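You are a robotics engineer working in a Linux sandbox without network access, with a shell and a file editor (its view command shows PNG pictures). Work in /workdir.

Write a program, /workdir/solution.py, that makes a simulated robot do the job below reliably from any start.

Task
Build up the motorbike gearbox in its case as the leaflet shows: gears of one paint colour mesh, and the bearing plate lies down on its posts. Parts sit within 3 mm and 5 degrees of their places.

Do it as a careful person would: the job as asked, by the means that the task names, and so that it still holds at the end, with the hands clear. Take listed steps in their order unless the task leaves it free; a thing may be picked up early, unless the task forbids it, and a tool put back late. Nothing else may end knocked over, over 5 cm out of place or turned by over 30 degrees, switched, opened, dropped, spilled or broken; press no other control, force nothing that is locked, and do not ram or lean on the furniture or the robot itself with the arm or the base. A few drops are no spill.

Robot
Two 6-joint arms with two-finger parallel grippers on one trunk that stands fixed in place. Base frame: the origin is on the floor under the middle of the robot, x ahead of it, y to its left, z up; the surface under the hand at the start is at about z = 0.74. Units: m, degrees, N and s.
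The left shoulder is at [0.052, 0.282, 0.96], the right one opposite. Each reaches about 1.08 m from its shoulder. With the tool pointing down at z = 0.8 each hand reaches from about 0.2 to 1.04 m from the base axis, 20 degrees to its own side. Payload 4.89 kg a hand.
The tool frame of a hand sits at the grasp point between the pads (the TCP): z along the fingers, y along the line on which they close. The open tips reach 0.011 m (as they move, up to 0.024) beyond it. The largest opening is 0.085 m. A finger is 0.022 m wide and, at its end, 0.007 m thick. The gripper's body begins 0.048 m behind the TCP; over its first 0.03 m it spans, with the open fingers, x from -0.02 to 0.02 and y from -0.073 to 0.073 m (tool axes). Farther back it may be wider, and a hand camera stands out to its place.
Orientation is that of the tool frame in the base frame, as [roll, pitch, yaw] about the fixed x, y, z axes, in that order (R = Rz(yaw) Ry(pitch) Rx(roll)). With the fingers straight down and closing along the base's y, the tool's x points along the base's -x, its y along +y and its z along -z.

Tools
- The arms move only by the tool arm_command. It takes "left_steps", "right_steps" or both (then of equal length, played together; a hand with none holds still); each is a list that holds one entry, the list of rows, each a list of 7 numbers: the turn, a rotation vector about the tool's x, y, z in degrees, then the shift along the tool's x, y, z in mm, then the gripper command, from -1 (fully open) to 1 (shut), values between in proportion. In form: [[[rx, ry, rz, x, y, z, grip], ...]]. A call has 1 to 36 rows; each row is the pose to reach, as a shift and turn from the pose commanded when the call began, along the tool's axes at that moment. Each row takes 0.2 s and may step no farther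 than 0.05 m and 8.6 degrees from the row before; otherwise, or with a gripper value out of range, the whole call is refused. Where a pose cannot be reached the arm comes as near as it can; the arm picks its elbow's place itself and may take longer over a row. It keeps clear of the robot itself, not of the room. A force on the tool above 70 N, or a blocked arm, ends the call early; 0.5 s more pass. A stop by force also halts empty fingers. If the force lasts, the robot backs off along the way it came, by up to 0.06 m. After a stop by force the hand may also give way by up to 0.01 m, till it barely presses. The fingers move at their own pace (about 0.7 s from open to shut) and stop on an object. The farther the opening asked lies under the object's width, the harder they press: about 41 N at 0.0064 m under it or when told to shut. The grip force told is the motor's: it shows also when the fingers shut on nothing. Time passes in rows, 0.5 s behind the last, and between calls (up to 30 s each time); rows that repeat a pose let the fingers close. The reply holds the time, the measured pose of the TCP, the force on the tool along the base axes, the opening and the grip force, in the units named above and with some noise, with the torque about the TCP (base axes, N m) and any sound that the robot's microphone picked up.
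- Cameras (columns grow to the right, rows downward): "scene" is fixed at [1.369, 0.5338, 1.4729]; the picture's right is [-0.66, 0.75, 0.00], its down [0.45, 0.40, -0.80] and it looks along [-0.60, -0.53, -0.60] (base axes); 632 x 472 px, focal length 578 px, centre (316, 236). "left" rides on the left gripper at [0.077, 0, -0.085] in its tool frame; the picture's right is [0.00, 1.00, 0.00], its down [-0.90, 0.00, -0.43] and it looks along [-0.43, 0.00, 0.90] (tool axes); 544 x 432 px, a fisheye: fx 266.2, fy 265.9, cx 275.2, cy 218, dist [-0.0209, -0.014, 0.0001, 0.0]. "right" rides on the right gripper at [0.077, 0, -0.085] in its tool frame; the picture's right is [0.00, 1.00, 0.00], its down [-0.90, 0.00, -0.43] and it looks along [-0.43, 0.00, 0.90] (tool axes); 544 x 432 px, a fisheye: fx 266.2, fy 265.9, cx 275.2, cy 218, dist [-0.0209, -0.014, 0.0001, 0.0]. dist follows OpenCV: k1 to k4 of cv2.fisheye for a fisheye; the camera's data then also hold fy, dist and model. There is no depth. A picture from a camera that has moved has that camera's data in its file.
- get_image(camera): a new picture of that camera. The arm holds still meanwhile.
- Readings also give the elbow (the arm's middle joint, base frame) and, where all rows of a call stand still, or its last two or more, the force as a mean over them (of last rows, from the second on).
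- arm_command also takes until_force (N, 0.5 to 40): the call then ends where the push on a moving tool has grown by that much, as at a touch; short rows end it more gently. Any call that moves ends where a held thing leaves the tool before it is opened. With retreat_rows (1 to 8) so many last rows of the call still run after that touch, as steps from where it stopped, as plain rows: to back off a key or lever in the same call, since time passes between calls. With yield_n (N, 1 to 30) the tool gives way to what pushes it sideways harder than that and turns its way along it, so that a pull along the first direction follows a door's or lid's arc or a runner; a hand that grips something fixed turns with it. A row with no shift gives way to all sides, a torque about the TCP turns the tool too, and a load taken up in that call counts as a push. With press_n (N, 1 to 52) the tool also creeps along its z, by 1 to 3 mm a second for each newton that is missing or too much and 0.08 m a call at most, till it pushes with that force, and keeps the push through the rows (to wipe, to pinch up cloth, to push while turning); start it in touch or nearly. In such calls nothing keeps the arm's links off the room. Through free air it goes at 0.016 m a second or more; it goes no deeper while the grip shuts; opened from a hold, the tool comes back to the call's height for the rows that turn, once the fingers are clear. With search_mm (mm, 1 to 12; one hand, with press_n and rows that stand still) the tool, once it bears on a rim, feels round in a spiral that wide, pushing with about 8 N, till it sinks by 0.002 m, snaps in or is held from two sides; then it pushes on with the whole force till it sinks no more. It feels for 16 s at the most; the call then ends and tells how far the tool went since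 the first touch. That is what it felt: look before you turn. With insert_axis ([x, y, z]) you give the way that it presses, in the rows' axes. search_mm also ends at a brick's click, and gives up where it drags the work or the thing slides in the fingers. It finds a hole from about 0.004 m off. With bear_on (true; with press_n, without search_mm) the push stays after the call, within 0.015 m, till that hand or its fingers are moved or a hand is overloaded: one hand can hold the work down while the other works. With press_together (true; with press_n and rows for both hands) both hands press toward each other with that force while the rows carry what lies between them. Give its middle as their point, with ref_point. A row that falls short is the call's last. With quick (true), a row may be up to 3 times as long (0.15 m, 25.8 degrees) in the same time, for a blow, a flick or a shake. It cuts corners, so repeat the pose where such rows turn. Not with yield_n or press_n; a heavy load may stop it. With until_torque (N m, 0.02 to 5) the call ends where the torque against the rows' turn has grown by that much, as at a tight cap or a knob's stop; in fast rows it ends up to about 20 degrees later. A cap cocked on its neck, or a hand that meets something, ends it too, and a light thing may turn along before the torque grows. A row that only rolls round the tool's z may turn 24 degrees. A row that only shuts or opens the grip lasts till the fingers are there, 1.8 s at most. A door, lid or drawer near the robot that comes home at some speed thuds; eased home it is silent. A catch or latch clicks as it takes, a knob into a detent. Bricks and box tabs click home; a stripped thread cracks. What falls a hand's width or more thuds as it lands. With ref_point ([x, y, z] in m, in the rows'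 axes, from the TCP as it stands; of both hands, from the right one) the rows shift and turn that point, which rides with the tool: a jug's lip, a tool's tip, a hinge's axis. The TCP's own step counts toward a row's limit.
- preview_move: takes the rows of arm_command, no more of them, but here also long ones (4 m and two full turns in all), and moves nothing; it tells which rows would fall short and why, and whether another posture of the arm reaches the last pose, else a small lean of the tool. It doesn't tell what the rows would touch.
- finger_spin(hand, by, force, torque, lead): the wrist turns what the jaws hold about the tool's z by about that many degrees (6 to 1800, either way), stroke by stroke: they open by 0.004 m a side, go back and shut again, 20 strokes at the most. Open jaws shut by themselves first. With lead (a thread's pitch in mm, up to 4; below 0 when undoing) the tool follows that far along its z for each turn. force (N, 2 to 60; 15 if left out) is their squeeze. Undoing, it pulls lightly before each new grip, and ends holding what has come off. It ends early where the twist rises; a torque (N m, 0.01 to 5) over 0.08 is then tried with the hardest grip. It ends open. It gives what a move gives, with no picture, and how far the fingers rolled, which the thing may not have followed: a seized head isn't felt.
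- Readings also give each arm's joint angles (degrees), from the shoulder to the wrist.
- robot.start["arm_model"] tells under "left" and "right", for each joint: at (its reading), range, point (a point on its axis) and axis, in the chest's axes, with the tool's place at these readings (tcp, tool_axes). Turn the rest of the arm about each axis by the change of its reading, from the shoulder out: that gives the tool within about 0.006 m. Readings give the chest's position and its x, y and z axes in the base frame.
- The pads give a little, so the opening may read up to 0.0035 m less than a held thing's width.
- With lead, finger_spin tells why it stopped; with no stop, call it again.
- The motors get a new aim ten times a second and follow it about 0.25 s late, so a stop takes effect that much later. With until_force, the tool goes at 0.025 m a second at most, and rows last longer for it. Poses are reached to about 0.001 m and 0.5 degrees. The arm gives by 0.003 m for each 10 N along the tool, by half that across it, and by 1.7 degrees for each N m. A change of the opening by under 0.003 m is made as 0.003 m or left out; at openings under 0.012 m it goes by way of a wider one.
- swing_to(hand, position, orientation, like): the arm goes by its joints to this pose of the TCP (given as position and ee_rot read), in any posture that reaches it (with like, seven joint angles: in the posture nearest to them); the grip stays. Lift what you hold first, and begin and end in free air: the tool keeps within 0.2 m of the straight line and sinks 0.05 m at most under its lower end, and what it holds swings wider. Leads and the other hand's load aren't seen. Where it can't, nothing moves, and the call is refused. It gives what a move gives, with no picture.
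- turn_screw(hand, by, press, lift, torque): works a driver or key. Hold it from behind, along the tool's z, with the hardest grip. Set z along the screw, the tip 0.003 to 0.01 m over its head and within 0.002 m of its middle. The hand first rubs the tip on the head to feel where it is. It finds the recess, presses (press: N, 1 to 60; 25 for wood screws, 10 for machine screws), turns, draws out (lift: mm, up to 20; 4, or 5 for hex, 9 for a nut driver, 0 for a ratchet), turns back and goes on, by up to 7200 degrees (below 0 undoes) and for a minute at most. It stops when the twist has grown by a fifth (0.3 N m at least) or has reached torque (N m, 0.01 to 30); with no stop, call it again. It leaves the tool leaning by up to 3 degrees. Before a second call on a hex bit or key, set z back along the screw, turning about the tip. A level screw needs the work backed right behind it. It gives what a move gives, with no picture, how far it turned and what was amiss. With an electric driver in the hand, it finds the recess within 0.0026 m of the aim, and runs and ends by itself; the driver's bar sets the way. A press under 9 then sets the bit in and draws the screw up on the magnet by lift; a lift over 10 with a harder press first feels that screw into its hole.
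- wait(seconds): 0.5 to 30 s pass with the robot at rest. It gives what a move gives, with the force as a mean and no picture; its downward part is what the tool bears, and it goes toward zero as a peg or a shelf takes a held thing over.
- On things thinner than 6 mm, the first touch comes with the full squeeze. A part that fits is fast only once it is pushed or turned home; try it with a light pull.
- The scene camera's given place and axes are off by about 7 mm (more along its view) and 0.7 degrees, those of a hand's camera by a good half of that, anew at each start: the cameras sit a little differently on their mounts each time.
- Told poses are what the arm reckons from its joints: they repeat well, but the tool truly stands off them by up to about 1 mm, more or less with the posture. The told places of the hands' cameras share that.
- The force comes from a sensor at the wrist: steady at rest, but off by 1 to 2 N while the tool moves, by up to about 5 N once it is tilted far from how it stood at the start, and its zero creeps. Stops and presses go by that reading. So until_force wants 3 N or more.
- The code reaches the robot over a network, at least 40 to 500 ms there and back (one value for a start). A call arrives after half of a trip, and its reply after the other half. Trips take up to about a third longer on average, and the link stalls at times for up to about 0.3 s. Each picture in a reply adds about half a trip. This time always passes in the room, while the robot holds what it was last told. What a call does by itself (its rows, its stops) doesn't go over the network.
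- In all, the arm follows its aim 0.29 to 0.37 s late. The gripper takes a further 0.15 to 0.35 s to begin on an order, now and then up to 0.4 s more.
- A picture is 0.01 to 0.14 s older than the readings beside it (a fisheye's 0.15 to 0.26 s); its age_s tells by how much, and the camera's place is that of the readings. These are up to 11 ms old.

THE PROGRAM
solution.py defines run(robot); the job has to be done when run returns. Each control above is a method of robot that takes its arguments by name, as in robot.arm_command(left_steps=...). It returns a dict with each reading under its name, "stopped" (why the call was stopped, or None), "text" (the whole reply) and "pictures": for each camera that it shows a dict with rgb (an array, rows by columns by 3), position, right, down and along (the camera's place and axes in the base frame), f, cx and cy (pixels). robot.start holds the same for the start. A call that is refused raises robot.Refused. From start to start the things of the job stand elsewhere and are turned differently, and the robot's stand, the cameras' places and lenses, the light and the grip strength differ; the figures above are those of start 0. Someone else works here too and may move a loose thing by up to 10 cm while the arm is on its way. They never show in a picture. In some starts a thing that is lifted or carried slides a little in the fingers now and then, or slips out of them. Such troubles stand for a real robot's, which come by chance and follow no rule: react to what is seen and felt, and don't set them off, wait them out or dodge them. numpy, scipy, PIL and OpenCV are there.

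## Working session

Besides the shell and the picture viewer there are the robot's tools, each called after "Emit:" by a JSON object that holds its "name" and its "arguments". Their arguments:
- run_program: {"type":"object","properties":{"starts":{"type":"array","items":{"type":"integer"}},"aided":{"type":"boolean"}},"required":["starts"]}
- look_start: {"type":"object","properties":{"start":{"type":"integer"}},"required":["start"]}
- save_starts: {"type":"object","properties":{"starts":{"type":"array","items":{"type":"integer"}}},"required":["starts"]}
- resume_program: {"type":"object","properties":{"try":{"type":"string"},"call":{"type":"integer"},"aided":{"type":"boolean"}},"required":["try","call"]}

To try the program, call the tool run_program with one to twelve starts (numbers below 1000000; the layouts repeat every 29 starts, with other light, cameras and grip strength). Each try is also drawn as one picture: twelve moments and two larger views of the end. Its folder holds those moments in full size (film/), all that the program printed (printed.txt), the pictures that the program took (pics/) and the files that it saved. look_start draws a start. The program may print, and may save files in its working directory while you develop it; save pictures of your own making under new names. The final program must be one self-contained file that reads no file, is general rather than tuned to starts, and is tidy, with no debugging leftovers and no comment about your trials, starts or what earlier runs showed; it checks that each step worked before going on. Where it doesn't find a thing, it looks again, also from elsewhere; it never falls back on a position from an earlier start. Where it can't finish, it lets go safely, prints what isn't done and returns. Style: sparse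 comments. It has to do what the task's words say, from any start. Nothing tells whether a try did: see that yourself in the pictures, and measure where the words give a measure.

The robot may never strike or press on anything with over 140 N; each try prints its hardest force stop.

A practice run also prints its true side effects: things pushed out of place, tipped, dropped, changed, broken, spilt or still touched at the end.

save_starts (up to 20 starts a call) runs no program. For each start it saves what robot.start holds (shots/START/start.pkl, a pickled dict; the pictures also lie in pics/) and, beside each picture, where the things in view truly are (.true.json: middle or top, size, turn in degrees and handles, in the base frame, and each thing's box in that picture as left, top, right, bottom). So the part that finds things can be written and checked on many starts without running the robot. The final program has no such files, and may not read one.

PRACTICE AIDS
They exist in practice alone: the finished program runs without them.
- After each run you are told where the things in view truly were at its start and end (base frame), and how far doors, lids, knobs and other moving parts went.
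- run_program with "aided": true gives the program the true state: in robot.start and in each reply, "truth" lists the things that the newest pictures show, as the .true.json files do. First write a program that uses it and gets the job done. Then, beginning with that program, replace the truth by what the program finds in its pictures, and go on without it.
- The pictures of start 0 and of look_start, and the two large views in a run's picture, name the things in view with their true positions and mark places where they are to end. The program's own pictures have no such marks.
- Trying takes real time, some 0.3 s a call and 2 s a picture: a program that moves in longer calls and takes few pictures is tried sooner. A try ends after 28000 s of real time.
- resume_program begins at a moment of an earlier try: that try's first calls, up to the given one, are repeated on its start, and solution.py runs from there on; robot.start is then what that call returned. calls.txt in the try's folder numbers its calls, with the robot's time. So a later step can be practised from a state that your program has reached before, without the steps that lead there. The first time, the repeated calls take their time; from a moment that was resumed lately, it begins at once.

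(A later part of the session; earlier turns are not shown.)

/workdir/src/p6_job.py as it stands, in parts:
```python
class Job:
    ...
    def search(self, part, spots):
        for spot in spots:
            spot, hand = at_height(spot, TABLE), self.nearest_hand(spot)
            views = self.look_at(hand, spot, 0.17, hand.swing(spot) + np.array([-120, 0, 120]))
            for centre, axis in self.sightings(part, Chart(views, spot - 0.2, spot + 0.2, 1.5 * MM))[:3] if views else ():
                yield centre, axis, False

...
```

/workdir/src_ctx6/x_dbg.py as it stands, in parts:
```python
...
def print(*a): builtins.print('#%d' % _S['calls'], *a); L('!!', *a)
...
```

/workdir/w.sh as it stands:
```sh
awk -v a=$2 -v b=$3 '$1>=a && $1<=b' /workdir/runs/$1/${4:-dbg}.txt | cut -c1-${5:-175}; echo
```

```bash
cd /workdir && sh w.sh 036_start136 78 90 dbg 150;  sh w.sh 036_start136 86 119 all 150 | grep until | cut -c1-140; sh w.sh 036_start136 119 200 dbg 150; sh w.sh 036_start117 228 253 all 150 | grep "until_force=6" | cut -c1-140
```

```text
81 191s inspect input shaft 0.50 [701.7  57.6 795. ] [0.0, 0.0, 1.0] true[ 0.3 -0.6 -0. ] tilt 0 yaw 88.0
86 202s   took right [701.7  57.6 822.2 160.    0. ] gap 13.6 hold [ 0.1 -0.  27.2]
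88 205s   slide [0. 0. 0.] true[  0.2   0.4 -20.8] tilt 0 yaw 9.0

89 r 18 [-0.1  0.3  0.   0.3  0.4 85.3  1. ] until_force=5.0 -> [ 786.6 -121.5  855.7] [179.8, -0.1, -90.8] [0.4, -0.1, -0.6] 0.0136 
90 r 6 [ 0.2 -0.   0.1 -0.1 -0.  28.5  1. ] until_force=6 -> [ 786.7 -121.2  849.6] [-179.7, -0.4, -90.8] [0.5, -0.1, 1.8] 0.0136 stopped in
92 r 1 [-0.  -0.1  0.1 -2.3  0.6  1.2  1. ] until_force=5.0 -> [ 786.1 -119.6  856.6] [-180.0, -0.2, -90.8] [0.8, -1.0, -0.2] 0.0136 
94 r 6 [ 0.2  0.2 -0.4  0.1 -0.2 28.1  1. ] until_force=6 -> [ 786.1 -119.2  849.3] [-179.7, -0.2, -91.3] [1.1, 0.2, 0.2] 0.0136 stopped in 
96 r 1 [ 0.2 -0.1 -0.4  4.4  0.   1.2  1. ] until_force=5.0 -> [ 785.7 -123.   855.6] [179.9, 0.0, -90.8] [-0.7, 1.2, -0.2] 0.0136 
98 r 6 [ 0.3  0.2  0.1  0.1 -0.3 28.9  1. ] until_force=6 -> [ 786.5 -123.   853.3] [-179.8, -0.3, -90.8] [0.6, 1.4, -2.5] 0.0136 stopped in
100 r 2 [-0.1 -0.1  0.1 -3.1  1.4  7.5  1. ] until_force=5.0 -> [ 785.3 -120.9  855.9] [-179.8, -0.4, -90.8] [0.2, -1.2, 0.0] 0.0136 
103 r 6 [-0.1  0.2 -0.4  0.2  0.  28.5  1. ] until_force=6 -> [ 785.4 -121.1  849.6] [179.8, 0.2, -91.3] [0.9, 0.7, 1.0] 0.0136 stopped in r
105 r 1 [-0.   0.3 -0.1  0.1 -3.3  1.4  1. ] until_force=5.0 -> [ 787.3 -121.2  856.3] [179.9, -0.1, -90.9] [-1.7, 0.5, 0.1] 0.0136 
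107 r 6 [ 0.2 -0.1 -0.1 -0.3 -0.1 29.   1. ] until_force=6 -> [ 787.5 -121.2  849.7] [-179.8, -0.1, -91.0] [0.1, 0.6, 0.6] 0.0136 stopped in
109 r 2 [-0.2 -0.1 -0.1 -4.4  1.4  2.   1. ] until_force=5.0 -> [ 787.5 -117.8  855.9] [180.0, -0.2, -90.9] [0.8, -3.1, 1.0] 0.0136 
111 r 6 [-0.1 -0.1 -0.1 -0.4  0.1 28.5  1. ] until_force=6 -> [ 786.5 -117.7  855.7] [-179.9, -0.2, -90.9] [-0.1, -1.2, 0.6] 0.0136 stopped 
113 r 3 [ 0.3  0.3  0.   8.3 -1.   7.7  1. ] until_force=5.0 -> [ 786.8 -123.6  857.1] [-179.9, 0.0, -90.9] [-0.8, 1.2, 1.3] 0.0136 stopped 
115 r 3 [-0.1 -0.1  0.  -8.5  0.5  9.1  1. ] until_force=5.0 -> [ 787.  -117.2  857.8] [179.8, -0.1, -90.9] [0.1, -2.1, 0.4] 0.0136 stopped 
117 r 3 [-0.  -0.   0.  10.4  0.2 10.1  1. ] until_force=5.0 -> [ 786.5 -124.2  858.4] [-179.9, -0.1, -90.9] [-0.1, 1.1, 1.0] 0.0136 stopped
119 251s !! Trying again: the input shaft slipped out of the fingers.
131 279s inspect input shaft 0.54 [ 672.4 -293.3  748.1] [-0.18, -0.98, 0.0] true[-0.4  0.3 -0.1] tilt 93 yaw -11.0
133 281s inspect red input gear 0.90 [ 714.2 -305.2  746. ] [0.0, 0.0, 1.0] true[-0.2  0.2 -0. ] tilt 0 yaw 51.0
138 291s   took right [ 714.2 -305.2  766.1    0.     0. ] gap 38.7 hold [ 0.4  0.  19.9]
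142 297s   set down [ 727.4 -325.7  794.5   -0.    -0.3]
147 304s inspect input shaft 0.52 [ 672.2 -292.4  748.1] [-0.18, -0.98, 0.0] true[-0.2 -0.6 -0.1] tilt 93 yaw -11.0
152 315s   took right [ 671.  -299.3  767.1   79.7    0. ] gap 13.6 hold [-7.3 -0.  19.3]
157 328s   set down [ 668.6 -288.2  833.4 -105.2   -0.1]
162 338s inspect input shaft 0.46 [ 669.1 -294.9  746.7] [0.26, 0.96, 0.0] true[-2.1  0.9  1.3] tilt 92 yaw 163.0
167 349s   took right [ 674.5 -275.1  764.4   74.7  -55. ] gap 13.6 hold [-2.8 -0.  26.7]
169 354s   slide [0. 0. 0.] true[-0.4 -2.  -0.8] tilt 3 yaw -144.0
177 368s   lowered [0.4 2.1 0.8 0.1 0. ]
183 379s   felt 0.4
188 388s inspect output shaft 0.66 [757.3  54.4 795. ] [0.0, 0.0, 1.0] true[-0.3  0.6 -0. ] tilt 0 yaw 88.0
193 399s   took right [757.3  54.4 822.2  90.    0. ] gap 14.1 hold [-0.   0.  27.3]
195 402s   slide [0. 0. 0.] true[-0.3  0.4 -0.2] tilt 0 yaw 87.0
198 410s   lowered [ 0.  -0.3 -0.5  0.1  0.1]

234 r 6 [-0.3 -0.2 -0.2 -0.5  0.2 28.1  1. ] until_force=6 -> [746.3 -53.1 844.9] [180.0, -0.1, 95.5] [-0.3, 0.3, -1.7] 0.0136 stopped in ro
240 r 6 [-0.4  0.   0.3 -0.2 -0.5 28.2  1. ] until_force=6 -> [746.2 -55.1 846.2] [-180.0, -0.2, 96.0] [0.3, 1.5, -1.9] 0.0136 stopped in ro
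245 r 6 [ 0.   0.1 -0.2 -0.2  0.2 28.2  1. ] until_force=6 -> [746.  -51.  848.1] [179.9, -0.1, 96.0] [-0.3, -0.1, 0.9] 0.0136 stopped in ro
249 r 6 [ 0.   0.1 -0.2  0.1 -0.  27.9  1. ] until_force=6 -> [747.1 -53.6 845.8] [-179.7, 0.0, 95.5] [-1.2, -1.2, -0.4] 0.0136 stopped in r
253 r 6 [-0.3  0.2 -0.1 -0.2 -0.1 27.7  1. ] until_force=6 -> [745.6 -53.5 828.8] [179.6, -0.1, 96.0] [2.7, -0.9, 0.6] 0.0136 
```

```bash
cd /workdir; cat > st.py <<'E'
import glob,re,sys,numpy as np,collections
C=collections.defaultdict(list);n=0
for f in sorted(sum([glob.glob('runs/%s_*/dbg.txt'%p) for p in sys.argv[1:]],[])):
    A={int(l.split()[0]):l for l in open(f.replace('dbg','all'))};name=None;n+=1
    for l in open(f):
        m=re.search(r'inspect (.*?) \d\.',l)
        if m: name=m[1]
        m=re.search(r'^(\d+).*slide \[(.*?)\] (true\[(.*?)\] tilt (\d+))?',l)
        if m:
            s=int(m[1]);v=np.array(m[2].split(),float)
            if m[3]:
                e=np.array(m[4].split(),float)
                if abs(e[2])>2.2 or np.hypot(*e[:2])>2.6 or 3<int(m[5])<177: print(f[5:17],s,name,v,e,m[5])
        m=re.search(r'^(\d+).*lowered',l)
        if m: C[name.split()[-1]].append(sum('until_force=6' in A.get(k,'') for k in range(s,int(m[1])+1)))
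print(n)
for k in C: print(k,sorted(collections.Counter(C[k]).items()))
E
python3 st.py '02[5-9]' '03[3-6]'
```

```text
025_start12/ 202 selector drum [0. 0. 0.] [ 1.3  0.2 -2.3] 0
025_start8/d 165 selector drum [0. 0. 0.] [ 0.4  0.4 -3.2] 0
026_start29/ 285 red input gear [0. 0. 0.] [-0.1 -2.1  0.8] 5
026_start31/ 252 blue input gear [-0.2 -3.4  0. ] [ 0.1 -2.6 -1.3] 2
026_start31/ 270 blue output gear [0. 0. 0.] [-0.   4.1 -0.8] 2
026_start50/ 303 blue output gear [0. 0. 0.] [ 0.4  4.5 -1.7] 3
026_start54/ 73 input shaft [0. 0. 0.] [ 0.1 -2.7  0. ] 1
027_start73/ 192 yellow input gear [-0.1  2.8  0. ] [ 0.7  0.8 -3.9] 0
028_start31/ 392 thrust collar [0. 0. 0.] [-0.7  0.   2.3] 0
028_start45/ 354 red output gear [-0.2 -1.4  0. ] [-0.2  0.2 -2.8] 1
028_start57/ 221 yellow input gear [0. 0. 0.] [-0.1  1.7  2.9] 0
029_start50/ 433 output shaft [0. 0. 0.] [0.1 0.6 6.3] 1
029_start50/ 769 selector drum [0. 0. 0.] [ 0.6  0.9 -2.9] 0
029_start54/ 145 white output gear [0. 0. 0.] [-0.1  5.2 -3.4] 2
033_start88/ 560 bearing plate [-0.1  2.1  0. ] [ 0.5  0.8 -4.2] 0
033_start95/ 243 red input gear [0. 0. 0.] [ 0.6  2.7 -3.1] 2
033_start95/ 417 selector drum [0. 0. 0.] [ 0.2 -1.6 -2.3] 1
034_start99/ 310 red output gear [0. 0. 0.] [-0.4  1.4  2.1] 9
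035_start107 485 bearing plate [-0.3 -1.2  0. ] [ 0.2  0.3 -3.7] 0
035_start113 128 white output gear [0.4 1.9 0. ] [ 0.3 -0.5 -2.8] 0
036_start136 88 input shaft [0. 0. 0.] [  0.2   0.4 -20.8] 0
61
shaft [(1, 96), (2, 9), (5, 1)]
dowel [(1, 72)]
drum [(1, 33), (2, 1), (5, 1)]
plate [(1, 31), (2, 2), (3, 1)]
gear [(1, 328), (3, 1), (15, 1)]
collar [(1, 70)]
```

```bash
cd /workdir && sh w.sh 036_start125 176 378 dbg 150 | grep -v "{}"; sh w.sh 036_start129 303 520 dbg 150 ; sh w.sh 036_start136 456 700 dbg 150 | grep -v "gear -\?0.[012]"
```

```text
176 380s DROP white input gear
177 383s !! Trying again: the white input gear slipped out of the fingers.
225 464s   fit white input gear 0.37 [694.3 126.8 757. ] [-0.01, -0.01, 1.0] true[1.7 2.2 1. ] tilt 180 yaw -72.0
225 464s   fit white input gear 0.23 [684.8  25.7 765.6] [0.31, -0.66, 0.69] true[ 11.2 103.3  -7.6] tilt 180 yaw -72.0
225 464s   fit white input gear 0.00 [ 755.6 -116.3  764.1] [0.87, 0.32, 0.38] true[-59.6 245.3  -6.1] tilt 180 yaw -72.0
378 889s !! Stopped: the white input gear was not found.

303 706s   took left [ 532.2   89.2  767.1 -110.     0. ] gap 28.4 hold [ 0.1  0.  21.2]
303 706s DROP white input gear
304 709s !! Trying again: the white input gear slipped out of the fingers.
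351 793s   fit white input gear 0.42 [ 658.3 -114.7  750.5] [-0.95, -0.28, 0.1] true[71.7 99.7  7.5] tilt 180 yaw 28.0
351 793s   fit white input gear 0.38 [728.3 -23.  757.4] [-0.0, 0.0, 1.0] true[1.7 8.  0.6] tilt 180 yaw 28.0
351 793s   fit white input gear 0.00 [ 850.4 -207.9  767.6] [0.61, 0.71, 0.34] true[-120.4  192.9   -9.6] tilt 180 yaw 28.0
359 828s   took left [ 658.3 -114.7  765.5  -13.6    0. ] gap 26.8 hold [ 0.2 -0.  15.2]
363 836s   set down [582.4  29.  784.8 -15.1 -44.8]
366 841s inspect white input gear 0.00 [547.5  42.1 746. ] [0.0, 0.0, 1.0] true[182.5 -57.1  12. ] tilt 180 yaw 28.0
412 926s   fit white input gear 0.43 [551.8  36.2 752.2] [-0.88, 0.2, 0.44] true[178.2 -51.2   5.8] tilt 180 yaw 28.0
412 926s   fit white input gear 0.31 [727.8 -22.3 757.6] [0.03, 0.01, 1.0] true[2.2 7.3 0.4] tilt 180 yaw 28.0
412 926s   fit white input gear 0.00 [ 852.2 -210.9  766. ] [0.76, 0.47, 0.45] true[-122.2  195.9   -8. ] tilt 180 yaw 28.0
418 950s   took right [551.8  36.2 765.9 167.2   0. ] gap 26.5 hold [ 0.2  0.  13.5]
423 959s   set down [578.   21.8 784.7 150.   45.2]
426 963s inspect white input gear 0.00 [547.5  33.1 746. ] [0.0, 0.0, 1.0] true[182.5 -48.1  12. ] tilt 180 yaw 28.0
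474 1055s   fit white input gear 0.43 [549.5  39.3 751.4] [-0.8, 0.42, 0.43] true[180.5 -54.3   6.6] tilt 180 yaw 28.0
474 1055s   fit white input gear 0.34 [728.8 -22.4 757.3] [-0.0, -0.01, 1.0] true[1.2 7.4 0.7] tilt 180 yaw 28.0
474 1055s   fit white input gear 0.00 [ 851.3 -209.9  765.8] [0.75, 0.57, 0.32] true[-121.3  194.9   -7.8] tilt 180 yaw 28.0
483 1090s   took right [549.5  39.3 765.7 152.1   0. ] gap 25.9 hold [-0.3  0.  14.2]
487 1097s   set down [578.6  22.2 784.4 149.9  45. ]
490 1102s inspect white input gear 0.00 [557.   42.1 746. ] [0.0, 0.0, 1.0] true[173.  -57.1  12. ] tilt 180 yaw 28.0

456 939s   took right [ 727.  -326.2  766.1   90.     0. ] gap 38.5 hold [ 0.5  0.  20.7]
456 939s DROP red input gear
457 942s !! Trying again: the red input gear slipped out of the fingers.
506 1033s   fit red input gear 0.48 [ 750.1 -169.9  768.9] [0.97, -0.24, 0.11] true[-0.1  0.9  2.1] tilt 90 yaw 71.0
506 1033s   fit red input gear 0.38 [817.7 -76.3 756. ] [0.0, 0.01, 1.0] true[-67.7 -92.7  15. ] tilt 90 yaw 71.0
513 1063s     {} [ 742.5 -169.9  819.7] [0.9, 0.3, -2.4] 0.0268 stopped in row 6 (left hand): the held thing left the tool; the commanded pose is now 
513 1063s !! Trying again: the red input gear slipped out of the fingers.
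562 1157s   fit red input gear 0.53 [ 754.9 -191.2  758.3] [0.0, -0.02, 1.0] true[3.1 2.2 5.7] tilt 23 yaw -38.0
562 1157s   fit red input gear 0.39 [818.2 -77.6 756. ] [0.01, 0.02, 1.0] true[ -60.2 -111.4    8. ] tilt 23 yaw -38.0
571 1196s !! Trying again: the fingers did not get the red input gear.
618 1282s   fit red input gear 0.55 [ 754.3 -191.5  759.6] [0.02, -0.03, 1.0] true[2.7 1.5 4.4] tilt 23 yaw -38.0
618 1282s   fit red input gear 0.34 [816.5 -76.  757.2] [0.0, 0.0, 1.0] true[ -59.5 -114.     6.8] tilt 23 yaw -38.0
627 1320s !! Trying again: the fingers did not get the red input gear.
674 1406s   fit red input gear 0.47 [ 755.  -192.   758.1] [0.0, -0.04, 1.0] true[1.  2.  5.9] tilt 24 yaw -37.0
674 1406s   fit red input gear 0.39 [818.2 -76.8 755.9] [-0.01, 0.02, 1.0] true[ -62.2 -113.2    8.1] tilt 24 yaw -37.0
683 1444s !! Trying again: the fingers did not get the red input gear.
```

```bash
cd /workdir && ls && wc -l src/*.py && cat mk.sh
```

```text
__pycache__
ba1.py
cam.py
col.py
data.py
dev.py
drops.py
e1.py
e2.py
e3.py
e4.py
e5.py
e6.py
e7.py
e8.py
e9.py
ed.py
exp_base.py
far.py
far2.py
far3.py
far4.py
feas.py
fk.py
hand.py
kin.py
lay.pkl
lay.py
lk.py
m0.pkl
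mk.sh
mont.py
pics
q.py
runs
shots
side.py
solution.py
src
src_ctx5
src_ctx6
st.py
start0
sv.pkl
t1.py
t10.py
t11.py
t11.sh
t12.py
t13.py
t14.py
t15.py
t16.py
t17.py
t18.py
t19.py
t2.py
t20.py
t3.py
t4.py
t5.py
t6.py
t7.py
t8.py
t9.py
truth.py
v
w.sh
   192 src/p1_view.py
   235 src/p2_arm.py
   224 src/p3_chart.py
   413 src/p4_parts.py
   134 src/p5_room.py
    86 src/p5b_fall.py
   510 src/p6_job.py
    13 src/x_arm.py
     8 src/x_cal.py
    54 src/x_dbg.py
    38 src/x_drop.py
    13 src/x_drop2.py
     4 src/x_end.py
    15 src/x_survey.py
  1939 total
cd /workdir; cat src/p*.py $1 > solution.py; python3 -m py_compile solution.py; rm -rf __pycache__/solution*
```

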